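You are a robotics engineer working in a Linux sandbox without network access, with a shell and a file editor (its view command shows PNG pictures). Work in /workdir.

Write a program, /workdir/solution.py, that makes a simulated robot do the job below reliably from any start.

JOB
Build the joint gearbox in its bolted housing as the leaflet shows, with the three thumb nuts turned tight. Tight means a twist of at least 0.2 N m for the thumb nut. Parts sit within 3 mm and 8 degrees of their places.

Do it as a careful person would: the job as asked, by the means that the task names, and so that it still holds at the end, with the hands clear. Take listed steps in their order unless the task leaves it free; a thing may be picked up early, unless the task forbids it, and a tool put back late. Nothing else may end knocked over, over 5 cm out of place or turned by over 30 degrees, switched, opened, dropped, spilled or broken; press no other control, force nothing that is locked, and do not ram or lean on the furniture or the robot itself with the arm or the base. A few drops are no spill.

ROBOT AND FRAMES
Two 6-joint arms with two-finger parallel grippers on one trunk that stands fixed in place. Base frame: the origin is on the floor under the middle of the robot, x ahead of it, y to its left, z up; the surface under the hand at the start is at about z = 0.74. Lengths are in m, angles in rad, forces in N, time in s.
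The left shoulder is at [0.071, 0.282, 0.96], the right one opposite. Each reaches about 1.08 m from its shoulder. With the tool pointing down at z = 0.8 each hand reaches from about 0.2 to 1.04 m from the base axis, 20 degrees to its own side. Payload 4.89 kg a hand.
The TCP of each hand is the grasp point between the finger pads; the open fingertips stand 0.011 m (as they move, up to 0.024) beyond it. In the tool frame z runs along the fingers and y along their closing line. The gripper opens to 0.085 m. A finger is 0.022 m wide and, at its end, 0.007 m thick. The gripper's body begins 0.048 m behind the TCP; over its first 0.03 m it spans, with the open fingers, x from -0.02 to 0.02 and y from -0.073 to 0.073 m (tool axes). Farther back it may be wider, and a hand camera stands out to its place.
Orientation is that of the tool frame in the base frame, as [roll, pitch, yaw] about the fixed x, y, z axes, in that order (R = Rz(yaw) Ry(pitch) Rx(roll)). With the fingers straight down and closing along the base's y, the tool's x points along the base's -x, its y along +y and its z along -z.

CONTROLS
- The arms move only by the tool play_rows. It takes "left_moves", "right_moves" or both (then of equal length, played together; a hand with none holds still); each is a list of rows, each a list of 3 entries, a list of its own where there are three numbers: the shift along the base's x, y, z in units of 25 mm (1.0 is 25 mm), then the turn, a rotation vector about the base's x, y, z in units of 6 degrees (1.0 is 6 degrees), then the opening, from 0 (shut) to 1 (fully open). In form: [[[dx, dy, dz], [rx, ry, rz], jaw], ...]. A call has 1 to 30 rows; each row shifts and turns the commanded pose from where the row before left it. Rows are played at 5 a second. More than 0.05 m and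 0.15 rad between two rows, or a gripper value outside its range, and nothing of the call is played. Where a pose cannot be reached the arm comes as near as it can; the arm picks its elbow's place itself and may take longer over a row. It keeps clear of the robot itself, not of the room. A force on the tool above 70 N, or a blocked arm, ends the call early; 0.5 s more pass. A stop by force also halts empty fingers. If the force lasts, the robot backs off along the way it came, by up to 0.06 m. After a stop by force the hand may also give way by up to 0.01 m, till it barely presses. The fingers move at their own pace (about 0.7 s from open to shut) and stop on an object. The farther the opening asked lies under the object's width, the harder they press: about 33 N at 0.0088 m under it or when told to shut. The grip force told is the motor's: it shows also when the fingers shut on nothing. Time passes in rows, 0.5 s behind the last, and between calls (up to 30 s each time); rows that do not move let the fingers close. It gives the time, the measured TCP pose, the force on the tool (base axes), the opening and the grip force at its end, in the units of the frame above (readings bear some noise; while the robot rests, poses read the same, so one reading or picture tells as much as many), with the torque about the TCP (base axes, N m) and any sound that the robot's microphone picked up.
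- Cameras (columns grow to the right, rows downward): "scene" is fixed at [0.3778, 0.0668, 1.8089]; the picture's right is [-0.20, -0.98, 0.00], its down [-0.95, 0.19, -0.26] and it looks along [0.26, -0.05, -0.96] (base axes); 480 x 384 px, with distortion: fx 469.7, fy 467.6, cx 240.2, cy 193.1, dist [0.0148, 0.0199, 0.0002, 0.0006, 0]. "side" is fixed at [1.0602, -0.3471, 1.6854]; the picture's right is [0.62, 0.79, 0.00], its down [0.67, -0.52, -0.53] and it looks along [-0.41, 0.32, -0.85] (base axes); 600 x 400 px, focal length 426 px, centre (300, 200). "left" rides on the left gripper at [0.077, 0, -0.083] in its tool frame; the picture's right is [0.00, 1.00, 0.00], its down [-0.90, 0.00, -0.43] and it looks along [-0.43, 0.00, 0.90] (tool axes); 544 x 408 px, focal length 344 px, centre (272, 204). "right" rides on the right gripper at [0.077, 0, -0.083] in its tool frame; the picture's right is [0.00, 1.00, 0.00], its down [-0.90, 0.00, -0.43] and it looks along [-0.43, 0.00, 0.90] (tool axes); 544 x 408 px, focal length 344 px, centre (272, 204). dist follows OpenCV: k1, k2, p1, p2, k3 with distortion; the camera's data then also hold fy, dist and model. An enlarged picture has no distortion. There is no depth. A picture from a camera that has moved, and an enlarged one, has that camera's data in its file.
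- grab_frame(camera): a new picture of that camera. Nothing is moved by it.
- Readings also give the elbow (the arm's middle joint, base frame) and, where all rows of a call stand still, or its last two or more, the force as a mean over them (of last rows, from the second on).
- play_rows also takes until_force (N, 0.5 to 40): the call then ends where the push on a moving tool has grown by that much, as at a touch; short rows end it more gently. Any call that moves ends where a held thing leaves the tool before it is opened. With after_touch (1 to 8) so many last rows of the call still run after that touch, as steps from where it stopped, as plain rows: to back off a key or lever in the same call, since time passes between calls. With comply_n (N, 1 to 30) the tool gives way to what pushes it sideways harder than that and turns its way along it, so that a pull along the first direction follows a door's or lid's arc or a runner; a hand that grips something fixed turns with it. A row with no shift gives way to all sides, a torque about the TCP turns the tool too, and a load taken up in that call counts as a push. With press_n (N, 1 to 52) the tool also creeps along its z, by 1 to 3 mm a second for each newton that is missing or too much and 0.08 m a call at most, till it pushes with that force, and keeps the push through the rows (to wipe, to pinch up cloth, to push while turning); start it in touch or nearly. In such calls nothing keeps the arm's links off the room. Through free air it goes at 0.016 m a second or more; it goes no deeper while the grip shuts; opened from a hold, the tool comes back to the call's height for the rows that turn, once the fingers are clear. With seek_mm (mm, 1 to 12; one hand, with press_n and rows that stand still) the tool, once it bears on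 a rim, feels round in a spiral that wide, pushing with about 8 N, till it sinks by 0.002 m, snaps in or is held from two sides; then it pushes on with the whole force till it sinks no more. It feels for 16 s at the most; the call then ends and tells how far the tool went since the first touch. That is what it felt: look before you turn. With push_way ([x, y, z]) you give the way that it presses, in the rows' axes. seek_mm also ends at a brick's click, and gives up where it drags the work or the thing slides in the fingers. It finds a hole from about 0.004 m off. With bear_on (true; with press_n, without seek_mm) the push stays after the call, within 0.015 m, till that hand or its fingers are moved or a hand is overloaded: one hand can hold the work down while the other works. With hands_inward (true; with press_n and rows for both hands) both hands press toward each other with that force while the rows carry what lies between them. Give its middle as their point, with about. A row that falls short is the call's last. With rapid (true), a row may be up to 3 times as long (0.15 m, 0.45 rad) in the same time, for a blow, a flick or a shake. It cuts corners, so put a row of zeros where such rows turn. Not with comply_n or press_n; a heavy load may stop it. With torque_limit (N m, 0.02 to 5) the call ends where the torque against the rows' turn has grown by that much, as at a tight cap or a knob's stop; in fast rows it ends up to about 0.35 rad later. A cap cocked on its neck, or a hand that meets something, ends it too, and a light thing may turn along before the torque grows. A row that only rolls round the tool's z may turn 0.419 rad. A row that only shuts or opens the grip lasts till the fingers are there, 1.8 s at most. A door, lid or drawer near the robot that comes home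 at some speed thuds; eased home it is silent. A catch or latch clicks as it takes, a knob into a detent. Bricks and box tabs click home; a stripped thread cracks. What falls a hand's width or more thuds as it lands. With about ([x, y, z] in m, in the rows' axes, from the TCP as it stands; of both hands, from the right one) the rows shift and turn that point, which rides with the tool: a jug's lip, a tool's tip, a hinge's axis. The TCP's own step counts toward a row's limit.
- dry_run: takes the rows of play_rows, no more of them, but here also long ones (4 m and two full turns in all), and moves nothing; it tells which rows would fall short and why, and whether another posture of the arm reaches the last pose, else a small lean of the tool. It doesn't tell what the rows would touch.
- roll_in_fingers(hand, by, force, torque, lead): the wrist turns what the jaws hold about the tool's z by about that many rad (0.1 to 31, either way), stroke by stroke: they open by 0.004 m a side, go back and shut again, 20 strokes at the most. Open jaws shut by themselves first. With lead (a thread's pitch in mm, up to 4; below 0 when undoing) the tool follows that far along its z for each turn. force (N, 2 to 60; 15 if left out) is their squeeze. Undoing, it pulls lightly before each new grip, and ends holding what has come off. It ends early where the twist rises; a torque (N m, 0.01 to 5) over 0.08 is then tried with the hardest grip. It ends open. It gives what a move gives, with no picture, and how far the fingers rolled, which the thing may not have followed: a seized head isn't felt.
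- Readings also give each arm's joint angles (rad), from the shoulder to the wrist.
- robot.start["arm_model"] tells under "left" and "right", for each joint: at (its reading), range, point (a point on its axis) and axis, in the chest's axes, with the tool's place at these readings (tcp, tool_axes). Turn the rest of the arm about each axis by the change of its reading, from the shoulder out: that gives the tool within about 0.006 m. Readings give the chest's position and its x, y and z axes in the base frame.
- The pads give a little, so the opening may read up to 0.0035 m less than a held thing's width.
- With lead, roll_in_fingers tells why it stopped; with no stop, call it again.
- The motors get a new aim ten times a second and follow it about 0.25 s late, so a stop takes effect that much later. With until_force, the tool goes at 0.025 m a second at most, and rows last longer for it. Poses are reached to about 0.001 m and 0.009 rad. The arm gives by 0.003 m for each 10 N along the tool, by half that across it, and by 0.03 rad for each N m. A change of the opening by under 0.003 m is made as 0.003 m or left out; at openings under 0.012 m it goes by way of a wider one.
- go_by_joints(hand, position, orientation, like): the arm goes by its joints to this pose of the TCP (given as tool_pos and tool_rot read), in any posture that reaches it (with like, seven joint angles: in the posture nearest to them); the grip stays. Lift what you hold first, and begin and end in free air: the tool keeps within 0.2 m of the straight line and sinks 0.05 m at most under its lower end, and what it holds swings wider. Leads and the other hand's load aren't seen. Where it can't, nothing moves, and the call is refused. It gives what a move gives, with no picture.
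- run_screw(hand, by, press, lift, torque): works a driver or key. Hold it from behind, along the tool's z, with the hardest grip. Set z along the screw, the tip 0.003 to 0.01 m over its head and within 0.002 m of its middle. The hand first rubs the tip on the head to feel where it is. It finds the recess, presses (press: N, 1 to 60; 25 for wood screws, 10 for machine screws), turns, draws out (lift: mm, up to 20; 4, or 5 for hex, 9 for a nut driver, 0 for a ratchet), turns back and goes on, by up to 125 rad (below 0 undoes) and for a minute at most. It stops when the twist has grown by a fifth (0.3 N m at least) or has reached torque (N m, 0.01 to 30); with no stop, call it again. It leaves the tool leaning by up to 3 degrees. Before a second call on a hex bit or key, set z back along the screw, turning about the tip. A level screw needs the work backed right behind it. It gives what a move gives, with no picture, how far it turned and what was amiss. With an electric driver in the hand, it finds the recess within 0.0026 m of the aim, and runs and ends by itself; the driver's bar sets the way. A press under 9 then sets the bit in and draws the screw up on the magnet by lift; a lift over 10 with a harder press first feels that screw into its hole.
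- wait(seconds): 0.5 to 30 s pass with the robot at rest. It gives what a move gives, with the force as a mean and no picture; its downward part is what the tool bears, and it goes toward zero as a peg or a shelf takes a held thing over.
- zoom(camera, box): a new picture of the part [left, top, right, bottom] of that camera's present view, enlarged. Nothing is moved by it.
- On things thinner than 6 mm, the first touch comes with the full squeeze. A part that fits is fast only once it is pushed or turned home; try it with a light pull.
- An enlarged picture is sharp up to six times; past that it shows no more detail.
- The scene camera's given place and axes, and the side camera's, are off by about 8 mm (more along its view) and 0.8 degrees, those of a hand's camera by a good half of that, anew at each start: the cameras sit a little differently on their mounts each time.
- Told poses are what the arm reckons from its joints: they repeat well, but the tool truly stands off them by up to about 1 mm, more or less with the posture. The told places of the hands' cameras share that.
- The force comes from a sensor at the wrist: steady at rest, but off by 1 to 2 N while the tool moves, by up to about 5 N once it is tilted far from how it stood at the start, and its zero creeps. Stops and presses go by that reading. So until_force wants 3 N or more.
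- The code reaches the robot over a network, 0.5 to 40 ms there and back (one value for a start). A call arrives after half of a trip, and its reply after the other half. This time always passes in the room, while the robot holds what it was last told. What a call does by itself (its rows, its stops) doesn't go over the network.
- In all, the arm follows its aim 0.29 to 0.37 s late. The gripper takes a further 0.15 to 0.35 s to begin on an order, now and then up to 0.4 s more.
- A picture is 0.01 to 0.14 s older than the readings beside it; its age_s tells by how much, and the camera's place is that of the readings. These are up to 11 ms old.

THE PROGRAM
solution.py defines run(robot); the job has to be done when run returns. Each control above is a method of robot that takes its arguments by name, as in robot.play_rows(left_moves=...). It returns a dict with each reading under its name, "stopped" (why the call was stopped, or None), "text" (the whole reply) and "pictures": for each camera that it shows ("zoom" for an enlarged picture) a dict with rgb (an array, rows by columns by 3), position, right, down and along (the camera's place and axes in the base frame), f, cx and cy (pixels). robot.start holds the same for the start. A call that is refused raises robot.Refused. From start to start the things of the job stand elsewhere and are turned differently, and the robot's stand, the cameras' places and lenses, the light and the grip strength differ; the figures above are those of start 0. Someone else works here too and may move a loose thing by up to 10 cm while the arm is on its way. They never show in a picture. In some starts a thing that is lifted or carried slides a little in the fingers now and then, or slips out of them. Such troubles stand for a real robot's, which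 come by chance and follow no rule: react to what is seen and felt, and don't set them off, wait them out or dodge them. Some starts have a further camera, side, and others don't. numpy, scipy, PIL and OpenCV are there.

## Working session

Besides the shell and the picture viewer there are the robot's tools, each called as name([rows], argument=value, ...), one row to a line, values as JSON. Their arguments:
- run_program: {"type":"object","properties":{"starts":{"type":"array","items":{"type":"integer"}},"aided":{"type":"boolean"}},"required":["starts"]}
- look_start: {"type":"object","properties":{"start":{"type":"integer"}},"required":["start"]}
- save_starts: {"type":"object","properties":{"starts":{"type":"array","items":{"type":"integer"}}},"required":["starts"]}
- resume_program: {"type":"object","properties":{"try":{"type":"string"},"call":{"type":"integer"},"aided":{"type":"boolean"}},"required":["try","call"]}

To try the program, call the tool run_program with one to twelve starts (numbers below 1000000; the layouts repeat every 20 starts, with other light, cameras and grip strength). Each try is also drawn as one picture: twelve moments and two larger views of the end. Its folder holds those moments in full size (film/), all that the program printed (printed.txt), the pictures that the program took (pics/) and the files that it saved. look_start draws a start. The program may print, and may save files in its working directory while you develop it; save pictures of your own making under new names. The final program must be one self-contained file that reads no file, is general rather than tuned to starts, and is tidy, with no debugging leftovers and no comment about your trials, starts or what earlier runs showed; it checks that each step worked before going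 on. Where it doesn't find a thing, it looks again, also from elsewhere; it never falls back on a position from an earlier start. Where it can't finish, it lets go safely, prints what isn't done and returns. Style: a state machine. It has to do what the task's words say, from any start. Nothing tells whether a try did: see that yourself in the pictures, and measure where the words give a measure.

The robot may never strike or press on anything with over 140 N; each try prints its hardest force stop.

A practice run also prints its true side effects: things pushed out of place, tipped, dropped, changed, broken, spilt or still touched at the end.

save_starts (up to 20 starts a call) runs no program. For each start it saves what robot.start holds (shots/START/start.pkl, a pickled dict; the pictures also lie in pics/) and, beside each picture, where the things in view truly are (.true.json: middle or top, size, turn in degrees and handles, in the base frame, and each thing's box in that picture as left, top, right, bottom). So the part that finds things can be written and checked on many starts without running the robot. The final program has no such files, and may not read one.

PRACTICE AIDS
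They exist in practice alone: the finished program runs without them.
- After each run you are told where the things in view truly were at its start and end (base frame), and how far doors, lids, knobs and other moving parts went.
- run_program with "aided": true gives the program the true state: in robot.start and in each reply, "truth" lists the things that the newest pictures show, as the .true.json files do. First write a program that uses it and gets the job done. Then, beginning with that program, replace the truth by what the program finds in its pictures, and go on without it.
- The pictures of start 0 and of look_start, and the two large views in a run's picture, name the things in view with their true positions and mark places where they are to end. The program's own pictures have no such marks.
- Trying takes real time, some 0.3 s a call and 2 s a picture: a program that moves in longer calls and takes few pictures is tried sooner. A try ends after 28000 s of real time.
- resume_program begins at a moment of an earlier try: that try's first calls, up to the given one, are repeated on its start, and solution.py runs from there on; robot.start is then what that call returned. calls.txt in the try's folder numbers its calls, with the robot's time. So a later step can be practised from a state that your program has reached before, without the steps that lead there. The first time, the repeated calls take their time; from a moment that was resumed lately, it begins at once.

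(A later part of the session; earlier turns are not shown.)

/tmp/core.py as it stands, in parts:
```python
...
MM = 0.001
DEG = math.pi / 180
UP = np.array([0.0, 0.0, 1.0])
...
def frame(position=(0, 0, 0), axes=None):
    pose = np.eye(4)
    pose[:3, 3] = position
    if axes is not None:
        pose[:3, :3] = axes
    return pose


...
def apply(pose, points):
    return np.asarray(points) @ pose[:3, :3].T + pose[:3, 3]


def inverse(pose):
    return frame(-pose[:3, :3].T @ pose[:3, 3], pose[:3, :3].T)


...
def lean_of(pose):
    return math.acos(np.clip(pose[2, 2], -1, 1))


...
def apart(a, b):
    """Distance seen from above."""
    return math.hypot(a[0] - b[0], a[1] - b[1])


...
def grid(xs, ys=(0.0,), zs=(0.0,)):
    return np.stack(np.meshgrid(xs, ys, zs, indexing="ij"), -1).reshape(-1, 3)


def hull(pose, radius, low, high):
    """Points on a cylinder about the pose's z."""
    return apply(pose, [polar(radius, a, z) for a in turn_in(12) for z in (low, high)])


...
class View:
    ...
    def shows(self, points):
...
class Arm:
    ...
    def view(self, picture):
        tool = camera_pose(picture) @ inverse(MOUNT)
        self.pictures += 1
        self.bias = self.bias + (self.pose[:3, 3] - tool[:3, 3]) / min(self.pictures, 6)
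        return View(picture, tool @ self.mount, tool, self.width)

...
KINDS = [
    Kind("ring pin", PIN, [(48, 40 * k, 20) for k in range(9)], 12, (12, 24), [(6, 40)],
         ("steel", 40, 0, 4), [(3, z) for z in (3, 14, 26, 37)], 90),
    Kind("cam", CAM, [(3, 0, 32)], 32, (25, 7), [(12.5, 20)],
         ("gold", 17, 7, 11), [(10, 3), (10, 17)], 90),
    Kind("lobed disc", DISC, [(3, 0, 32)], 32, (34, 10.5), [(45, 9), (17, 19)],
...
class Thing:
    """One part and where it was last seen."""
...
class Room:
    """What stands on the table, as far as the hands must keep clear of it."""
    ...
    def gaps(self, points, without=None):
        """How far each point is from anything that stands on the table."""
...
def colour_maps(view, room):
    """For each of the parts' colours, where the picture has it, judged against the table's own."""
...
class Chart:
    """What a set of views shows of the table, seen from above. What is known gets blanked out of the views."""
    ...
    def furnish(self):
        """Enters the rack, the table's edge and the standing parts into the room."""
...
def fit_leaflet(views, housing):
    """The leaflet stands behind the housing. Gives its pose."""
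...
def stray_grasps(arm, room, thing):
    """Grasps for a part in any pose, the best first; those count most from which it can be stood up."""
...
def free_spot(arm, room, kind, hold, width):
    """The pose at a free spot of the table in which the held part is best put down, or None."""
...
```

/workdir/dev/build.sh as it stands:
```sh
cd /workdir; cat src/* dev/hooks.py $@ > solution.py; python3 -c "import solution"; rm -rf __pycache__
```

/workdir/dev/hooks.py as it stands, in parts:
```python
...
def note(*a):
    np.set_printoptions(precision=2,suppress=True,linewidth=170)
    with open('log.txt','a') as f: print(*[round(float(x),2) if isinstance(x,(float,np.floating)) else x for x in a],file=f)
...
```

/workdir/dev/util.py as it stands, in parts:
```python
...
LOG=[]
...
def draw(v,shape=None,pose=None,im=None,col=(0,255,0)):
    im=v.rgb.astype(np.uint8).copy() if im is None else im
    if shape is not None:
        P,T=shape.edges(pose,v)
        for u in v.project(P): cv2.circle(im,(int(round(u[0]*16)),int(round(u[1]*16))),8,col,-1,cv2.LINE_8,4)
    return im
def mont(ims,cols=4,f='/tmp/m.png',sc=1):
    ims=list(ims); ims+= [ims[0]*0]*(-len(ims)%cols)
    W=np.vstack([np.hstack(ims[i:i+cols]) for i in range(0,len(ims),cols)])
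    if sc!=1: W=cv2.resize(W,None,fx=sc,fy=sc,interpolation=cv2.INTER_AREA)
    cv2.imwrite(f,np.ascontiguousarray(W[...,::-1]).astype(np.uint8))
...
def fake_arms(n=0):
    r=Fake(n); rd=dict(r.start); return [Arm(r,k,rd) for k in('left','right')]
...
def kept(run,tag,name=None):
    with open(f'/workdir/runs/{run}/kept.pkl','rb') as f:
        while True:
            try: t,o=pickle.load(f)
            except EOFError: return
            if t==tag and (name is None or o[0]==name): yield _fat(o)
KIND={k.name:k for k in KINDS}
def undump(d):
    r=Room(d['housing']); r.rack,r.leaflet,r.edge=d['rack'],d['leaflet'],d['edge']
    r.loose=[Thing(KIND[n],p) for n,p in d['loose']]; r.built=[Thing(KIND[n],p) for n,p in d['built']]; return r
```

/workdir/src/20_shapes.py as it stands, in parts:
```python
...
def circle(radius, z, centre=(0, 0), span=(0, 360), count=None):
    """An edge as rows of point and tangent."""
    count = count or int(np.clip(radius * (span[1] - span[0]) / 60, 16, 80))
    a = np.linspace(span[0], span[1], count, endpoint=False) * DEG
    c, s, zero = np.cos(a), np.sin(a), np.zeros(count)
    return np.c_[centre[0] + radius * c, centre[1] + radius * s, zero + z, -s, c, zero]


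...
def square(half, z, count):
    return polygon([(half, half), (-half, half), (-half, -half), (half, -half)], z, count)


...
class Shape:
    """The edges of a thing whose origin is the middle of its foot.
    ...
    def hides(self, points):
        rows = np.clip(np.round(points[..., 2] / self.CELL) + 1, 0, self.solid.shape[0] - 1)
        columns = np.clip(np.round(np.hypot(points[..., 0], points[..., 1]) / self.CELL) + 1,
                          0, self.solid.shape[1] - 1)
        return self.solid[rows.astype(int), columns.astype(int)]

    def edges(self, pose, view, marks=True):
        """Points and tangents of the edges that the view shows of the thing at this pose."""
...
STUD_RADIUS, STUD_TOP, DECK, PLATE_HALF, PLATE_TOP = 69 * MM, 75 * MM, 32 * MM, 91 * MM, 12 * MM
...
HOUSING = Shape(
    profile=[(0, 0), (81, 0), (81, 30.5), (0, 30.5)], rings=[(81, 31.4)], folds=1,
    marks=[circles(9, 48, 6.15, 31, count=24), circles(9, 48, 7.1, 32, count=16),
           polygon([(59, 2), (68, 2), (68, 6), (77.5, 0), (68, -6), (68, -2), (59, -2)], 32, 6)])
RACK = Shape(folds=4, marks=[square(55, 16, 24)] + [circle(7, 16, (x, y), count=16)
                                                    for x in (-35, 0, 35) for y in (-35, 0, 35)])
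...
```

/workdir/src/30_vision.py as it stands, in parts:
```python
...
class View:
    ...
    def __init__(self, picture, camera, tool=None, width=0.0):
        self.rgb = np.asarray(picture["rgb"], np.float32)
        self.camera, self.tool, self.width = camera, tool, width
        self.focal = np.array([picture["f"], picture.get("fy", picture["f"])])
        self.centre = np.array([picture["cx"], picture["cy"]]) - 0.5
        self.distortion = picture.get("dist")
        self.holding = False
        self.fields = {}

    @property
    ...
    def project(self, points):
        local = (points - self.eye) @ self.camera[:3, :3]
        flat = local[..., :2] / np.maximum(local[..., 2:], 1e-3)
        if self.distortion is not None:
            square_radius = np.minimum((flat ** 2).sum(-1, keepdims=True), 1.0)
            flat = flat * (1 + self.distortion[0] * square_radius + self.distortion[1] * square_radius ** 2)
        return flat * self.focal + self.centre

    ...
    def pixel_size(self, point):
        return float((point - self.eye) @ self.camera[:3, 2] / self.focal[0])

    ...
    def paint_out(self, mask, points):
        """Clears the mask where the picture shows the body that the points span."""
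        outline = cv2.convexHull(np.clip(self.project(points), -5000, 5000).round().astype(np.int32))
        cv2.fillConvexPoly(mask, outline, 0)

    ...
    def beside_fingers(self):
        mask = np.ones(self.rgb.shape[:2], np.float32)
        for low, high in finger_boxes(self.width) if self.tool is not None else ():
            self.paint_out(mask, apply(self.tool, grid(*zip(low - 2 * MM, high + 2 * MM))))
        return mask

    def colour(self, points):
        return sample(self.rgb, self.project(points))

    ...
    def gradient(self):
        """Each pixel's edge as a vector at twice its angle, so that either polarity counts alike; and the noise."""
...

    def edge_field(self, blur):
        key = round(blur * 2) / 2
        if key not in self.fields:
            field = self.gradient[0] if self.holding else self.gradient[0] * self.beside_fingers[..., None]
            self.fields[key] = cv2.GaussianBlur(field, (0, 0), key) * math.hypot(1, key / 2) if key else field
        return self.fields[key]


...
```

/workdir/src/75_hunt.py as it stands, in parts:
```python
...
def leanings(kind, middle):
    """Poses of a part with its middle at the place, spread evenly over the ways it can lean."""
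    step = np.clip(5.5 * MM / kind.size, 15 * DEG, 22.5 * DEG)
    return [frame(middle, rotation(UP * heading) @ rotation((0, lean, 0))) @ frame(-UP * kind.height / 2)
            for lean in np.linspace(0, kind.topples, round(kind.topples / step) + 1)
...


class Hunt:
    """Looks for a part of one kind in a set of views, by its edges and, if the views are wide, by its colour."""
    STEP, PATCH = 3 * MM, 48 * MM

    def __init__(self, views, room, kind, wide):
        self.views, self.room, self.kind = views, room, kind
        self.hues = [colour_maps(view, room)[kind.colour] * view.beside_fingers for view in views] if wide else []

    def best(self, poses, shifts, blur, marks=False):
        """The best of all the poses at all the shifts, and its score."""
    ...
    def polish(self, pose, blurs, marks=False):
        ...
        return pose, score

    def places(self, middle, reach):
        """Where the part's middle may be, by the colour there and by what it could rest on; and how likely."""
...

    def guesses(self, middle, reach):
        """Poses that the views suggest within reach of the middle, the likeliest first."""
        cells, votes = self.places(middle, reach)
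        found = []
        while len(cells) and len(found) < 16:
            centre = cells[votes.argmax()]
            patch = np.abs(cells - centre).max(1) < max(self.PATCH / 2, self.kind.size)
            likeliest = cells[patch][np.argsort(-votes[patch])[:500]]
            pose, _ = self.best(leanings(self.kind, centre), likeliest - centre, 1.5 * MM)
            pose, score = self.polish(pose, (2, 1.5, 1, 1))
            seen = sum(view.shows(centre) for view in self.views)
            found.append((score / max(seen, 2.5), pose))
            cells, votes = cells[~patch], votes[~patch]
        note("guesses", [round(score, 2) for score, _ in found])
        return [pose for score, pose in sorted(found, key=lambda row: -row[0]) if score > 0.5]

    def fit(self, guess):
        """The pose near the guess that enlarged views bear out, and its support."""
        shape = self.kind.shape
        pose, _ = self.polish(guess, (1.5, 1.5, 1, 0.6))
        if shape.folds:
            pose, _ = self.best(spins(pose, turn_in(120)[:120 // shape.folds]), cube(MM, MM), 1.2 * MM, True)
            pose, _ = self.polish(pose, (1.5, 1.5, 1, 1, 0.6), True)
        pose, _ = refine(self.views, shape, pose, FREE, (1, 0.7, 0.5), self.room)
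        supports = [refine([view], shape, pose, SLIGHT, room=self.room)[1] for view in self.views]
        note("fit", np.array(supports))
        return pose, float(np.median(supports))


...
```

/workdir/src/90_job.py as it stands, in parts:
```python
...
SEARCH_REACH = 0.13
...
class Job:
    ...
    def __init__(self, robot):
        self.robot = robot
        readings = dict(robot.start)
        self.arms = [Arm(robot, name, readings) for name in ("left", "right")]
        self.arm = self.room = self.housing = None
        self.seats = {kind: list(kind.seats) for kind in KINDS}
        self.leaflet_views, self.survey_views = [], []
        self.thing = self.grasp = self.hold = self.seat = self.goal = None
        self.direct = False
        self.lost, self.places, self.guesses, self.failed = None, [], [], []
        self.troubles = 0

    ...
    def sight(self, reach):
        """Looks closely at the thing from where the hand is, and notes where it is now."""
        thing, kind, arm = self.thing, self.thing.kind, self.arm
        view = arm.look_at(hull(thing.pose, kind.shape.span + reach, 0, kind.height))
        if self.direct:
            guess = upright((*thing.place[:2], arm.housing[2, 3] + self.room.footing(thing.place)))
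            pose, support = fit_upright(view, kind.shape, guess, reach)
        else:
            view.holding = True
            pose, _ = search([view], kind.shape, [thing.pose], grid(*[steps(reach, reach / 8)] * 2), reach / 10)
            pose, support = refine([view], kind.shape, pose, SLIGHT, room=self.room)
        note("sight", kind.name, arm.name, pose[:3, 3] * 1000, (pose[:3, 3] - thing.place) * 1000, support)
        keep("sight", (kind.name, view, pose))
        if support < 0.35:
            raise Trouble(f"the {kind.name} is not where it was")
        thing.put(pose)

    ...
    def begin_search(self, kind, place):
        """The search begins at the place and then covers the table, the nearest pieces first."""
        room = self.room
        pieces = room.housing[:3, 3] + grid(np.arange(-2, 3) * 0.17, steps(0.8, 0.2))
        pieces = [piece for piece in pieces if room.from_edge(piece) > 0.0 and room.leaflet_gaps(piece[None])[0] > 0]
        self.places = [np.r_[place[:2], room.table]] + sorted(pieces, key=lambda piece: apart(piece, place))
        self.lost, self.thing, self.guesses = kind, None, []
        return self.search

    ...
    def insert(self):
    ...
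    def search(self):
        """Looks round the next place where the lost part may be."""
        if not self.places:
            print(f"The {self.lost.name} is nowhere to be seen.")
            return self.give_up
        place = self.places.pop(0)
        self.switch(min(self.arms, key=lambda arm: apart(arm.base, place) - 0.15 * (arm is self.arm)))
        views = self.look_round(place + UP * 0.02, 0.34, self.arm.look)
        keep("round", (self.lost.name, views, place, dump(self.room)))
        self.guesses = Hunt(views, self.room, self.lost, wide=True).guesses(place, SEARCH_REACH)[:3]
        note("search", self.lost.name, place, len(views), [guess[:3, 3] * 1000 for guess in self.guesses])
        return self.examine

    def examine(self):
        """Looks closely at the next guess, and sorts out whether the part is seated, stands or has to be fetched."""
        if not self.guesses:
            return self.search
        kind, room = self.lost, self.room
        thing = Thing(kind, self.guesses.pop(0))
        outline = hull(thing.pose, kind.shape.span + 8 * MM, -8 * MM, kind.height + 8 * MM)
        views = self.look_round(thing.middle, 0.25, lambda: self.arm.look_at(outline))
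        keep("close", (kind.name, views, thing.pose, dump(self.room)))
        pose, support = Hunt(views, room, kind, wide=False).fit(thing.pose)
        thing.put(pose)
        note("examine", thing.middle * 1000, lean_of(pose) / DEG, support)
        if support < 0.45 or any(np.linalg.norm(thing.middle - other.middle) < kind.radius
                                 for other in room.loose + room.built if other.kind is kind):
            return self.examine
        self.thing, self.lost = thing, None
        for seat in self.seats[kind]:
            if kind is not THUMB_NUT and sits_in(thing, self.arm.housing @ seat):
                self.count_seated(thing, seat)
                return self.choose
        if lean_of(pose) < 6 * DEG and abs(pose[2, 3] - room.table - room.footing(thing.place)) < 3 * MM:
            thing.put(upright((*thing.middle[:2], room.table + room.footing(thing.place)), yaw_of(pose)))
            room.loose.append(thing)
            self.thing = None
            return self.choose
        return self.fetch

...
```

View /tmp/m.png

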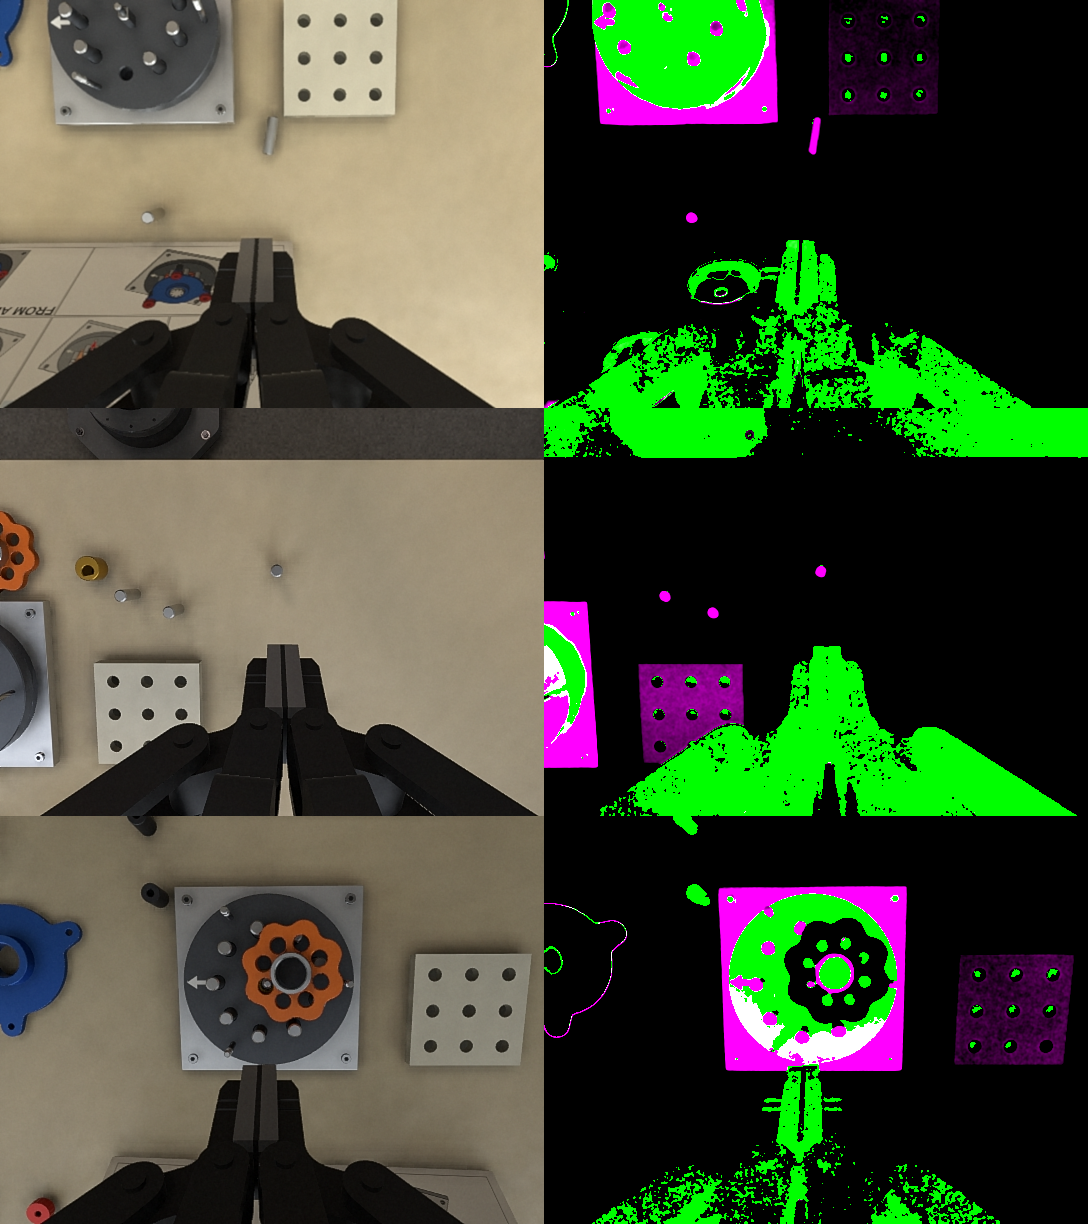

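```bash
cd /workdir && python3 - <<'E'
def sub(f,a,b,n=1):
    s=open(f).read(); assert a in s,(f,a); open(f,'w').write(s.replace(a,b,n))
f='src/30_vision.py'
sub(f,'''        self.holding = False
        self.fields = {}
''','''        self.heeded, self.fields = None, {}
''')
sub(f,'''    def edge_field(self, blur):
        key = round(blur * 2) / 2
        if key not in self.fields:
            field = self.gradient[0] if self.holding else self.gradient[0] * self.beside_fingers[..., None]
''','''    def heed(self, mask=1.0):
        """From now on the edges within the mask count, instead of those beside the fingers."""
        self.heeded, self.fields = np.asarray(mask, np.float32), {}

    def edge_field(self, blur):
        key = round(blur * 2) / 2
        if key not in self.fields:
            field = self.gradient[0] * (self.beside_fingers if self.heeded is None else self.heeded)[..., None]
''')
sub('src/90_job.py','view.holding = True','view.heed()')
f='src/75_hunt.py'
sub(f,'view.holding = True','view.heed()')
sub(f,'''class Hunt:''','''def unexplained(view, room):
    """A mask that leaves out the edges of the housing and of what is built into it."""
    mask, width = view.beside_fingers.copy(), 2 * MM / view.pixel_size(room.housing[:3, 3])
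    for x, y, radius, top in room.housing_posts + [post for thing in room.built for post in thing.posts]:
        if radius < 10 * MM:
            foot = DECK if top > room.table + DECK else PLATE_TOP
            view.paint_out(mask, hull(frame((x, y, 0)), radius + 1.5 * MM, room.table + foot, top + MM))
    for shape, pose in [(HOUSING, room.housing), (PLATE, room.housing)] + [(t.kind.shape, t.pose) for t in room.built]:
        points, tangents = shape.edges(pose, view)
        shown = ~room.hides(points, view.eye)
        dashes = view.project(points[shown, None] + tangents[shown, None] * np.array([[-3.5], [3.5]]) * MM)
        cv2.polylines(mask, list(dashes.round().astype(np.int32)), False, 0, round(2 * width))
    return mask


def hue_map(view, room, kind):
    """Where the picture has the kind's colour. The housing is grey too: there, only unexplained edges count."""
    hue = colour_maps(view, room)[kind.colour] * view.beside_fingers
    if kind.colour not in ("steel", "black"):
        return hue
    view.heed(unexplained(view, room))
    busy = cv2.GaussianBlur(np.linalg.norm(view.edge_field(1.0), axis=2), (0, 0), 2.5)
    clear = np.ones_like(hue)
    view.paint_out(clear, np.r_[hull(room.housing, 86 * MM, 0, DECK),
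                                apply(room.housing, grid(*[(-PLATE_HALF - MM, PLATE_HALF + MM)] * 2, (0, PLATE_TOP)))])
    return hue * clear + (1 - clear) * np.maximum(hue, 0.6) * np.minimum(2 * busy, 1)


class Hunt:''')
sub(f,'[colour_maps(view, room)[kind.colour] * view.beside_fingers for view in views]','[hue_map(view, room, kind) for view in views]')
sub('src/20_shapes.py','RACK = Shape','PLATE = Shape(marks=[square(91, 0, 30), square(91, 12, 30), circle(81, 12)])\nRACK = Shape')
E
cat > /tmp/a.py <<'E'
import sys; sys.path.insert(0,'/workdir/dev')
from util import *
run='013_start9'
LV,SV,H=next(kept(run,'survey')); room=Room(H); room.leaflet=fit_leaflet(LV,H)
t0=time.time(); Chart(SV,room,H[:3,3]+(.07,0,0),(.37,.8)).furnish(); print(time.time()-t0,len(room.loose),room.edge.T)
room.loose=[t for t in room.loose if t.kind.name!='ring pin' or apart(t.place,(.786,.11))<.01]
room.built=[Thing(KINDS[0],g) for _,v,g in kept(run,'seated')][:7]
V=next(kept(run,'near'))[1]; k=KINDS[0]
t0=time.time(); h=Hunt(V,room,k,True); print(time.time()-t0); G=h.guesses(np.array([.735,.226,.74]),.13); print(time.time()-t0,np.array(LOG[-1][1]))
for g in G[:3]: print(Thing(k,g).middle*1000,lean_of(g)/DEG)
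mont([draw(v,k.shape,G[0]) for v in V]+[np.dstack([u*255,v.heeded*100,u*255]) for v,u in zip(V,h.hues)],3)
arm=fake_arms(9)[0]; th=Thing(k,G[0]); t0=time.time(); S=stray_grasps(arm,room,th); print(time.time()-t0,len(S))
for g in S[:5]: print(g.worth*1000,g.width,g.gap,g.tool[:3,2],g.tool[:3,0],(inverse(g.tool)@th.pose@frame(UP*.02))[:3,3]*1000)
g=S[0]; hold=inverse(g.tool)@th.pose; arm.aim=g.tool; t0=time.time(); p=free_spot(arm,room,k,hold,g.width); print(time.time()-t0,p,p@inverse(hold))
E
python3 /tmp/a.py
```

```text
12.250914573669434 19 [[ 0.9   0.98  0.98  0.93  0.36  0.36  0.36  0.66]
 [ 0.75  0.58  0.56 -0.55 -0.55 -0.55  0.75  0.75]]
0.3815305233001709
22.225749015808105 [0.78 1.24 0.75 0.73 0.72 0.67 1.12 1.16 0.51 0.51 0.48 0.92 0.91 0.48 0.51 0.37]
[706.   230.5  747.61] 83.23241600237232
[788.5  104.5  764.61] 21.922779448557044
[787.   108.5  774.61] 27.380712219199935
1.0026955604553223 14
17.797855671672323 0.012 0.006 [ 0.39 -0.06 -0.92] [-0.91  0.15 -0.39] [ 7.    0.   20.89]
15.609734831045612 0.012 0.006 [ 0.61 -0.1  -0.79] [-0.78  0.13 -0.62] [ 7.    0.   20.89]
12.996470847833338 0.012 0.004699334843547818 [ 0.39 -0.06 -0.92] [-0.91  0.15 -0.39] [-1.66  0.   25.89]
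11.663558318921881 0.012 0.0036316008435816854 [ 0.61 -0.1  -0.79] [-0.78  0.13 -0.62] [-0.07  0.   27.97]
9.949515611303475 0.012 0.006 [-0.12  0.02 -0.99] [-0.98  0.16  0.12] [ 7.    0.   20.89]
0.3851313591003418 [[-0.5   0.87  0.    0.46]
 [-0.87 -0.5   0.    0.24]
 [ 0.    0.    1.    0.74]
 [ 0.    0.    0.    1.  ]] [[-0.25 -0.86 -0.44  0.47]
 [-0.43  0.51 -0.75  0.26]
 [ 0.87  0.   -0.5   0.76]
 [ 0.    0.    0.    1.  ]]
```

View /tmp/m.png

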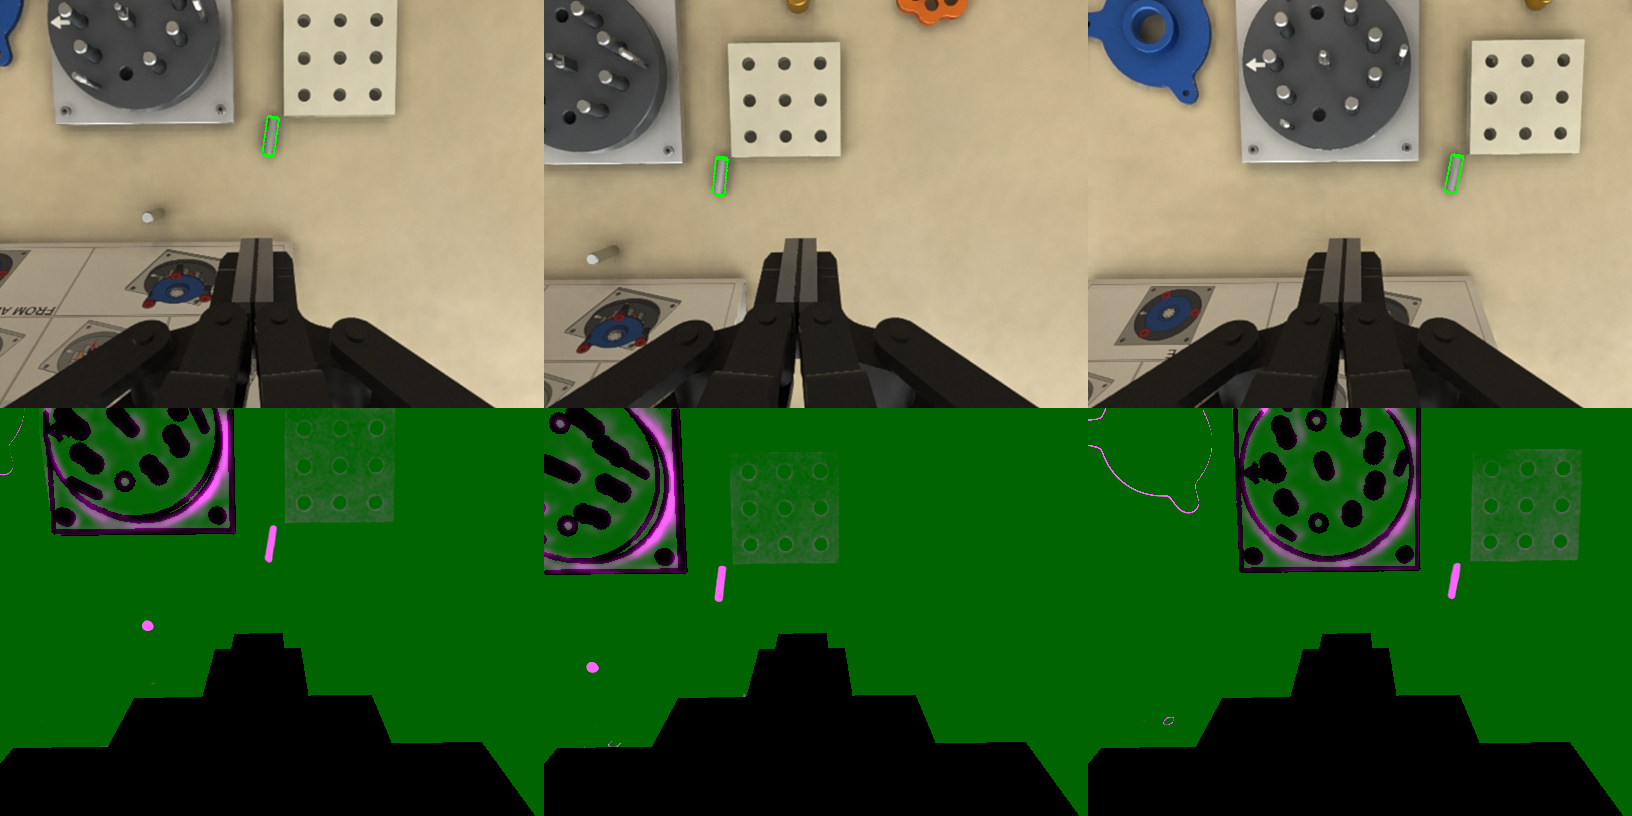

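```bash
cd /workdir && python3 - <<'E'
def sub(f,a,b,n=1):
    s=open(f).read(); assert a in s,(f,a); open(f,'w').write(s.replace(a,b,n))
f='src/75_hunt.py'
sub(f,'''    hue = colour_maps(view, room)[kind.colour] * view.beside_fingers
''','''    hue = colour_maps(view, room)[kind.colour] * view.beside_fingers
    for other in room.loose + room.built:
        if other.kind.colour == kind.colour:
            view.paint_out(hue, hull(other.pose, other.kind.radius + MM, other.kind.height / 2, other.kind.height + MM))
''')
s=open(f).read()
a=s.index('    def guesses'); b=s.index('    def fit(self')
s=s[:a]+'''    def guesses(self, middle, reach):
        """Poses that the views suggest within reach of the middle: the convincing at once, then the best of the rest."""
        kind, doubtful = self.kind, []
        cells, votes = self.places(middle, reach)
        while len(cells) and len(doubtful) < 12:
            centre = cells[votes.argmax()]
            patch = np.abs(cells - centre).max(1) < max(self.PATCH / 2, kind.size)
            likeliest = cells[patch][np.argsort(-votes[patch])[:300]]
            cells, votes = cells[~patch], votes[~patch]
            pose, _ = self.best(leanings(kind, centre), likeliest - centre, 1.5 * MM)
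            pose, score = self.polish(pose, (2, 1.5, 1, 1))
            score = score / max(sum(view.shows(centre) for view in self.views), 2.5) - self.oddness(pose)
            note("guess", apply(pose, UP * kind.height / 2) * 1000, lean_of(pose) / DEG, score, self.oddness(pose))
            if score > 1.0:
                yield pose
            else:
                doubtful.append((score, pose))
        yield from [pose for score, pose in sorted(doubtful, key=lambda row: -row[0])[:2] if score > 0.5]

    def oddness(self, pose):
        """A penalty for a pose in which the part would hover or stick in something."""
        skin = np.r_[self.kind.shape.rings, self.kind.shape.marks][:, :3]
        skin = apply(pose, np.r_[skin, (skin + skin[:, ::-1][:, ::-1] * (1, 1, -1) + UP * self.kind.height) / 2])
        gap = min(self.room.gaps(skin).min(), skin[:, 2].min() - self.room.table)
        return 0.04 * np.clip(abs(gap) / MM - 3, 0, 8)

'''+s[b:]
s=s.replace('''        skin = np.r_[self.kind.shape.rings, self.kind.shape.marks][:, :3]
        skin = apply(pose, np.r_[skin, (skin + skin[:, ::-1][:, ::-1] * (1, 1, -1) + UP * self.kind.height) / 2])
''','''        radius, height = self.kind.bulk[0]
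        skin = np.vstack([hull(pose, radius, z, height - z) for z in (0, height / 3)] + [apply(pose, self.kind.body)])
''')
open(f,'w').write(s)
f='src/90_job.py'
sub(f,'.guesses(place, SEARCH_REACH)[:3]','.guesses(place, SEARCH_REACH)')
sub(f,'len(views), [guess[:3, 3] * 1000 for guess in self.guesses])','len(views))')
sub(f,'''        if not self.guesses:
            return self.search
        kind, room = self.lost, self.room
        thing = Thing(kind, self.guesses.pop(0))
''','''        kind, room, guess = self.lost, self.room, next(self.guesses, None)
        if guess is None:
            return self.search
        thing = Thing(kind, guess)
''')
sub(f,'self.lost, self.thing, self.guesses = kind, None, []','self.lost, self.thing = kind, None')
sub(f,'self.lost, self.places, self.guesses, self.failed = None, [], [], []','self.lost, self.guesses, self.places, self.failed = None, None, [], []')
E
sh dev/build.sh dev/drop.py
```

```text
(no output)
```

run_program(starts=[20,21,22])

```text
start 20: the program ran to its end; ended at 1123 s after 667 calls; force stops 0; side effects: none; picture: runs/014_start20/film.png
truly, at the start (base frame, m): ring pin middle [0.787, 0.213, 0.76], turned 29.0 degrees; ring pin middle [0.568, 0.258, 0.76], turned -90.0 degrees; ring pin middle [0.481, -0.04, 0.76], turned 114.0 degrees; ring pin middle [0.443, 0.077, 0.76], turned 147.0 degrees; ring pin middle [0.665, 0.105, 0.76], turned -1.0 degrees; ring pin middle [0.753, 0.116, 0.76], turned 57.0 degrees; ring pin middle [0.754, 0.014, 0.76], turned 117.0 degrees; ring pin middle [0.58, 0.173, 0.76], turned -147.0 degrees; ring pin middle [0.703, 0.349, 0.76], turned -87.0 degrees; cam middle [0.539, -0.112, 0.75], turned -124.0 degrees; lobed disc middle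 [0.623, 0.344, 0.749], turned 177.0 degrees; output flange middle [0.643, -0.402, 0.764], turned -98.0 degrees; gearbox cover middle [0.65, -0.207, 0.749], turned -172.0 degrees; spacer middle [0.518, -0.194, 0.754], turned 19.0 degrees; spacer middle [0.448, -0.332, 0.754], turned -4.0 degrees; spacer middle [0.669, -0.325, 0.754], turned -123.0 degrees
truly, at the end (base frame, m): ring pin middle [0.697, -0.008, 0.78], turned -1.0 degrees; ring pin middle [0.666, 0.045, 0.78], turned -101.0 degrees; ring pin middle [0.619, -0.037, 0.78], turned 124.0 degrees; ring pin middle [0.609, 0.024, 0.78], turned 147.0 degrees; ring pin middle [0.575, 0.056, 0.758], turned 164.0 degrees; ring pin middle [0.65, -0.048, 0.78], turned 48.0 degrees; ring pin middle [0.754, 0.014, 0.76], turned 117.0 degrees; ring pin middle [0.634, 0.045, 0.78], turned -110.0 degrees; ring pin middle [0.692, 0.024, 0.78], turned -117.0 degrees; cam middle [0.539, -0.112, 0.75], turned -124.0 degrees; lobed disc middle [0.623, 0.344, 0.749], turned 177.0 degrees; output flange middle [0.643, -0.402, 0.764], turned -98.0 degrees; gearbox cover middle [0.65, -0.207, 0.749], turned -172.0 degrees; spacer middle [0.518, -0.194, 0.754], turned 19.0 degrees; spacer middle [0.448, -0.332, 0.754], turned -4.0 degrees; spacer middle [0.669, -0.325, 0.754], turned -123.0 degrees
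Trouble in carry: PRACTICE DROP
Trouble in carry: PRACTICE DROP
The ring pin is nowhere to be seen.
Not fitted: 2 x ring pin, 1 x cam, 1 x lobed disc, 1 x output flange, 3 x spacer, 1 x gearbox cover, 3 x thumb nut

start 21: the program ran to its end; ended at 1523 s after 672 calls; force stops 0; side effects: none; picture: runs/014_start21/film.png
truly, at the start (base frame, m): ring pin middle [0.41, 0.083, 0.76], turned 38.0 degrees; ring pin middle [0.451, -0.024, 0.76], turned -160.0 degrees; ring pin middle [0.54, 0.303, 0.76], turned -50.0 degrees; ring pin middle [0.395, -0.025, 0.76], turned -121.0 degrees; ring pin middle [0.656, -0.05, 0.76], turned 43.0 degrees; ring pin middle [0.433, -0.15, 0.76], turned 34.0 degrees; ring pin middle [0.653, -0.016, 0.76], turned 69.0 degrees; ring pin middle [0.557, 0.05, 0.76], turned 111.0 degrees; ring pin middle [0.55, 0.248, 0.76], turned 115.0 degrees; cam middle [0.381, 0.289, 0.75], turned -120.0 degrees; lobed disc middle [0.422, 0.171, 0.749], turned 14.0 degrees; output flange middle [0.421, -0.485, 0.764], turned 8.0 degrees; gearbox cover middle [0.589, -0.213, 0.748], turned -18.0 degrees; spacer middle [0.679, -0.371, 0.754], turned 92.0 degrees; spacer middle [0.614, -0.457, 0.754], turned -109.0 degrees; spacer middle [0.451, -0.244, 0.754], turned -124.0 degrees
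truly, at the end (base frame, m): ring pin middle [0.508, -0.026, 0.78], turned 38.0 degrees; ring pin middle [0.503, -0.058, 0.78], turned 133.0 degrees; ring pin middle [0.566, -0.005, 0.78], turned -80.0 degrees; ring pin middle [0.519, -0.087, 0.78], turned -180.0 degrees; ring pin middle [0.597, -0.058, 0.78], turned 102.0 degrees; ring pin middle [0.55, -0.097, 0.78], turned 35.0 degrees; ring pin middle [0.581, -0.086, 0.78], turned 39.0 degrees; ring pin middle [0.533, -0.004, 0.78], turned 56.0 degrees; ring pin middle [0.592, -0.026, 0.78], turned 95.0 degrees; cam middle [0.55, -0.053, 0.782], turned -88.0 degrees; lobed disc middle [0.55, -0.052, 0.781], turned -44.0 degrees; output flange middle [0.55, -0.05, 0.798], turned 48.0 degrees; gearbox cover middle [0.54, -0.056, 0.809], turned 30.0 degrees; spacer middle [0.61, -0.084, 0.786], turned 72.0 degrees; spacer middle [0.49, -0.084, 0.786], turned -30.0 degrees; spacer middle [0.55, 0.019, 0.786], turned -44.0 degrees
Trouble in carry: stopped in row 7 (left hand): the held thing left the tool; the commanded pose is now the measured one
Trouble in insert: PRACTICE DROP
Trouble in carry: PRACTICE DROP
Trouble in carry: PRACTICE DROP
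Trouble in carry: PRACTICE DROP
Trouble in carry: PRACTICE DROP
The gearbox is built, and its thumb nuts are tight.

start 22: the program ran to its end; ended at 266 s after 165 calls; force stops 0; side effects: none; picture: runs/014_start22/film.png
truly, at the start (base frame, m): ring pin middle [0.855, 0.272, 0.76], turned -80.0 degrees; ring pin middle [0.59, 0.037, 0.76], turned 158.0 degrees; ring pin middle [0.809, 0.205, 0.76], turned 2.0 degrees; ring pin middle [0.855, 0.058, 0.76], turned 178.0 degrees; ring pin middle [0.516, 0.114, 0.76], turned 69.0 degrees; ring pin middle [0.735, 0.356, 0.76], turned 0.0 degrees; ring pin middle [0.814, 0.241, 0.76], turned -20.0 degrees; ring pin middle [0.497, 0.228, 0.76], turned 162.0 degrees; ring pin middle [0.776, 0.279, 0.76], turned -30.0 degrees; cam middle [0.495, 0.17, 0.75], turned 124.0 degrees; lobed disc middle [0.605, 0.366, 0.749], turned -123.0 degrees; output flange middle [0.504, -0.047, 0.764], turned 81.0 degrees; gearbox cover middle [0.765, -0.157, 0.748], turned 39.0 degrees; spacer middle [0.595, -0.204, 0.754], turned 85.0 degrees; spacer middle [0.603, 0.162, 0.754], turned -81.0 degrees; spacer middle [0.505, -0.236, 0.754], turned 91.0 degrees
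truly, at the end (base frame, m): ring pin middle [0.855, 0.272, 0.76], turned -80.0 degrees; ring pin middle [0.59, 0.037, 0.76], turned 158.0 degrees; ring pin middle [0.809, 0.205, 0.76], turned 2.0 degrees; ring pin middle [0.855, 0.058, 0.76], turned 178.0 degrees; ring pin middle [0.656, 0.155, 0.746], turned -113.0 degrees; ring pin middle [0.735, 0.356, 0.76], turned 0.0 degrees; ring pin middle [0.814, 0.241, 0.76], turned -20.0 degrees; ring pin middle [0.659, 0.074, 0.78], turned 152.0 degrees; ring pin middle [0.776, 0.279, 0.76], turned -30.0 degrees; cam middle [0.495, 0.17, 0.75], turned 124.0 degrees; lobed disc middle [0.605, 0.366, 0.749], turned -123.0 degrees; output flange middle [0.504, -0.047, 0.764], turned 81.0 degrees; gearbox cover middle [0.765, -0.157, 0.748], turned 39.0 degrees; spacer middle [0.595, -0.204, 0.754], turned 85.0 degrees; spacer middle [0.603, 0.162, 0.754], turned -81.0 degrees; spacer middle [0.505, -0.236, 0.754], turned 91.0 degrees
Trouble in carry: PRACTICE DROP
Trouble in carry: PRACTICE DROP
The ring pin lies where the fingers cannot get at it.
Not fitted: 8 x ring pin, 1 x cam, 1 x lobed disc, 1 x output flange, 3 x spacer, 1 x gearbox cover, 3 x thumb nut
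```

```bash
cd /workdir/runs; cat > ../dev/lg.sh <<'E'
# lg.sh run : the recovery lines of a log
awk '/^TROUBLE/{p=1} /^merit/{p=0} p||/^SEEK|^survey/' /workdir/runs/$1/log.txt | grep -v "${2:-^zzz}" | sed 's/np.float64//g; s/array//g; s/\([0-9]\.[0-9][0-9][0-9]\)[0-9]*/\1/g; s/  */ /g' | cut -c1-150
E
sh ../dev/lg.sh 014_start22; echo; sh ../dev/lg.sh 014_start20 | head -60; echo;  sh ../dev/lg.sh 014_start21 "^guess\|^held\|^fit"
```

```text
survey 19 True [ 0.46 -0.6 ] [1.06 0.7 ]
TROUBLE 149.0 carry PRACTICE DROP
search ring pin [0.63 0.04 0.74] 5
guess [616.21 23.91 754.38] 35.7 0.35 0.32
guess [615.21 69.91 752.38] 32.75 0.42 0.32
guess [558.21 76.91 747.88] 92.74 1.17 0.0
fit [0.87 0.83 0.77 0.9 0.89]
examine [558.1 76.26 746.14] 89.95 0.87
fetch left 32 [((17.698), (0.012), (0.006), ([ 0.47, -0.16, -0.87]))]
sight ring pin left [577.33 69.7 746.18] [ 0.25 -0.27 0.06] 0.92
grip 11.5 [-0.13 -0.02 -0.35 0.93 -1.57 1.29] [ 2.43 -0.39 1.82]
aside [580.09 250.48 739.88] 0.0
down ft hand): the force on the tool changed by as much [-0.03 -0.98 0.28 1.45 2.55 3.17] [-2.2 1.1 1.2]
sight ring pin left [579.86 248.94 740.09] [-0.22 -1.55 0.21] 0.95
TROUBLE 231.9 carry PRACTICE DROP
search ring pin [0.72 0.09 0.74] 5
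guess [656.91 154.16 747.88] 90.09 1.2 0.0
fit [0.82 0.86 0.82 0.74 0.89]
examine [656.02 154.12 745.88] 89.63 0.82
fetch left 0 []
fetch right 0 []

survey 19 True [ 0.41 -0.65] [0.98 0.65]
SEEK ['the left tool went since the first touch: [-0.001, -0.000, -0.001]', 'stopped in row 2 (left hand): it sank and bears again, or is held from tw
SEEK ['the left tool went since the first touch: [-0.002, 0.000, -0.001]', 'stopped in row 2 (left hand): it sank and bears again, or is held from two
SEEK ['the left tool went since the first touch: [0.0, 0.000, -0.010]', 'stopped in row 2 (left hand): it sank and bears again, or is held from two si
TROUBLE 317.1 carry PRACTICE DROP
search ring pin [0.66 0.1 0.74] 5
guess [585.15 60.59 759.53] 39.59 0.47 0.32
guess [637.15 120.09 749.53] 91.37 1.22 0.0
fit [0.87 0.73 0.85 0.77 0.79]
examine [636.35 119.9 746.63] 89.76 0.79
fetch left 26 [((13.118), (0.012), (0.004), ([ 0.41, -0.28, -0.87]))]
sight ring pin left [652.42 108.83 746.66] [-0.5 0.12 0.12] 0.94
grip 11.9 [ 0.03 -0.29 -0.41 2.93 -2.78 -0.29] [-0.02 -1.05 0.95]
aside [550.1 160.45 740.03] 0.0
down ft hand): the force on the tool changed by as much [-0.09 0.66 0.56 3.05 0.66 -0.94] [ 0.2 -0.2 -0.2]
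sight ring pin left [550.35 161.56 740.92] [0.25 1.11 0.89] 0.91
TROUBLE 395.0 carry PRACTICE DROP
search ring pin [ 0.6 -0.01 0.74] 5
guess [573.17 53.32 765.03] 30.45 0.79 0.17
guess [573.67 52.32 768.03] 30.7 0.91 0.05
guess [567.17 43.32 744.03] 43.65 0.56 0.32
guess [584.17 65.82 760.03] 5.59 0.65 0.32
guess [570.17 39.32 783.03] 12.33 0.65 0.0
guess [567.67 -31.18 757.53] 32.77 0.27 0.32
guess [577.17 -47.68 755.53] 40.58 0.14 0.32
guess [588.17 63.82 768.03] 30.5 0.79 0.05
guess [568.17 -30.68 768.03] 23.71 0.5 0.07
guess [565.17 21.32 751.03] 30.11 0.31 0.32
guess [567.17 -27.18 768.03] 15.95 0.47 0.07
guess [623.17 85.32 769.53] 58.64 0.48 0.0
fit [0.36 0.22 0.34 0.23 0.23]
examine [572.09 55.34 771.91] 43.42 0.23
fit [0.31 0.24 0.3 0.2 0.3 ]
examine [572.05 55.29 768.11] 43.96 0.3
search ring pin [0.65 0. 0.74] 5
guess [573.1 55.45 755.53] 43.63 0.79 0.32
guess [576.6 51.45 777.03] 28.66 1.04 0.0
fit [0.36 0.18 0.29 0.27 0.33]
examine [574.44 54.79 773.05] 42.26 0.29
guess [582.6 67.45 752.53] 46.48 0.56 0.32
guess [572.1 41.45 764.53] 15.24 0.64 0.21
guess [601.1 73.45 768.03] 76.37 0.65 0.0
guess [678.1 84.45 771.03] 17.95 0.59 0.0
guess [569.1 -32.55 765.53] 11.62 0.32 0.17
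guess [588.6 67.45 772.03] 23.47 0.81 0.0
guess [573.6 38.45 781.03] 35.58 0.73 0.0
guess [581.1 52.45 801.03] 20.42 0.41 0.3
guess [586.1 -55.55 753.03] 24.65 0.09 0.32
guess [633.1 87.45 762.53] 54.55 0.51 0.04
guess [606.1 78.95 785.03] 40.11 0.47 0.0
fit [0.22 0.36 0.26 0.2 0.16]
examine [587.23 61.62 775.51] 34.21 0.22
fit [0.27 0.29 0.24 0.35 0.24]
examine [570.66 52.95 746.93] 32.25 0.27
search ring pin [0.48 0. 0.74] 5
guess [564.1 58.45 764.03] 43.63 0.49 0.14
guess [584.1 64.95 744.03] 35.51 0.67 0.32
guess [566.1 28.45 756.53] 9.61 0.44 0.32
guess [569.6 -30.05 744.03] 41.03 0.37 0.32
guess [558.1 53.45 777.03] 44.4 0.74 0.14

survey 19 True [ 0.31 -0.7 ] [0.89 0.6 ]
TROUBLE 207.2 carry stopped in row 7 (left hand): the held thing left the tool; the commanded pose is now the measured one
search ring pin [ 0.52 -0.09 0.74] 5
examine [504.14 -79.34 792.46] 0.19 0.95
fetch left 3177 [((15.712), (0.012), (0.005), ([-0., -0., -1.]))]
sight ring pin left [504.13 -79.34 772.49] [0.06 0.03 0.03] 0.98
grip 12.0 [-0.27 -0.04 -1.14 -0.62 0.47 2.05] [-0.13 -0.01 -0.64]
aside [410.02 -69.11 740.9 ] 0.0
down ft hand): the force on the tool changed by as much [ 0.02 0.03 -0.62 0.34 1.9 0.55] [0.2 0. 0.6]
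sight ring pin left [410.12 -68.63 740.8 ] [ 0.09 0.48 -0.1 ] 0.93
TROUBLE 446.3 insert PRACTICE DROP
search cam [ 0.55 -0.05 0.74] 5
examine [550.16 -52.77 782.47] 0.26 0.96
sight lobed disc left [421.65 171.32 740.8 ] [-0.37 -0.07 -0.1 ] 0.82
TROUBLE 501.5 carry PRACTICE DROP
search lobed disc [ 0.53 -0.01 0.74] 5
examine [481.87 58.94 758.34] 13.3 0.9
fetch left 402 [((17.622), (0.034), (0.006), ([-0.03, -0.23, -0.97]))]
sight lobed disc left [481.56 56.42 749.3 ] [-0.01 -0.36 0.2 ] 0.9
grip 32.8 [-0.15 -0.84 -0.62 -1.06 5.63 0.55] [0.34 0.24 0.61]
aside [430.02 130.89 740.9 ] 0.0
down ft hand): the force on the tool changed by as much [-0.23 -1.11 -0.19 -4.03 1.74 -1.66] [-0.2 -0.1 -0.3]
sight lobed disc left [429.78 130.04 740.8 ] [-0.24 -0.85 -0.1 ] 0.82
TROUBLE 612.9 carry PRACTICE DROP
search output flange [ 0.42 -0.48 0.74] 5
examine [ 397.6 -494.26 764.92] 0.51 0.89
sight output flange right [ 397.38 -494.6 740.9 ] [-0.21 -0.33 -0. ] 0.87
TROUBLE 729.9 carry PRACTICE DROP
search spacer [ 0.5 -0.13 0.74] 5
examine [ 559.7 -203.86 755.86] 90.15 0.86
fetch right 308 [((12.863), (0.018), (0.005), ([ 0.35, -0.36, -0.86]))]
sight spacer right [ 569.38 -213.9 755.58] [-0.15 -0.07 -0.32] 0.97
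grip 17.9 [ 0.17 -0.3 0.33 2.04 3.94 -2.07] [ 0.1 0.76 -0.17]
aside [ 450.02 -209.11 740.9 ] 0.0
down ght hand): the force on the tool changed by as muc [ 0.55 -0.18 0.14 3.82 3.79 0.86] [ 0.8 -1.8 2.4]
sight spacer right [ 450.42 -208.88 740.9 ] [ 0.39 0.23 -0. ] 0.99
TROUBLE 901.0 carry PRACTICE DROP
search thumb nut [ 0.61 -0.08 0.74] 5
examine [ 671.18 -217.96 751.59] 39.35 0.9
fetch right 264 [((18.815), (0.026), (0.006), ([ 0.09, -0.03, -1. ]))]
sight thumb nut right [ 666.93 -216.98 745.89] [ 0.24 -0.57 0.1 ] 0.8
grip 26.4 [ 1.03 -0.44 -0.77 -0.35 0.79 -1.39] [ 0.21 -0.02 0.57]
aside [ 630.02 -229.11 740.9 ] 0.0
down ght hand): the force on the tool changed by as muc [ 0.96 -0.5 0.72 2.89 -3.85 1.74] [0.4 1.6 1.1]
sight thumb nut right [ 514.56 -365.17 740.9 ] [ 1.04 -1.06 -0. ] 0.93
```

```bash
cd /workdir && cat > /tmp/a.py <<'E'
import sys; sys.path.insert(0,'/workdir/dev')
from util import *
ims=[]
for run,i in(('014_start20',1),('014_start22',1)):
    name,V,g,d=list(kept(run,'close'))[i]; room=undump(d); k=KIND[name]
    p,s=Hunt(V,room,k,False).fit(g); print(Thing(k,p).middle*1000,lean_of(p)/DEG,s,LOG[-1])
    ims+=[draw(v,k.shape,p) for v in V][:4]
    print(apply(inverse(room.housing),Thing(k,p).middle)*1000, apply(inverse(room.rack),Thing(k,p).middle)*1000)
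mont(ims,4,sc=.75)
E
python3 /tmp/a.py
```

```text
[572.09  55.34 771.91] 43.41838602463072 0.23308270676691728 ('fit', array([0.36, 0.22, 0.34, 0.23, 0.23]))
[-54.85 -78.04  31.88] [-107.51 -146.11   31.88]
[656.02 154.12 745.88] 89.62542297451837 0.8235294117647058 ('fit', array([0.82, 0.86, 0.82, 0.74, 0.89]))
[-103.65  -44.03    6.  ] [-59.98 -73.32   6.  ]
```

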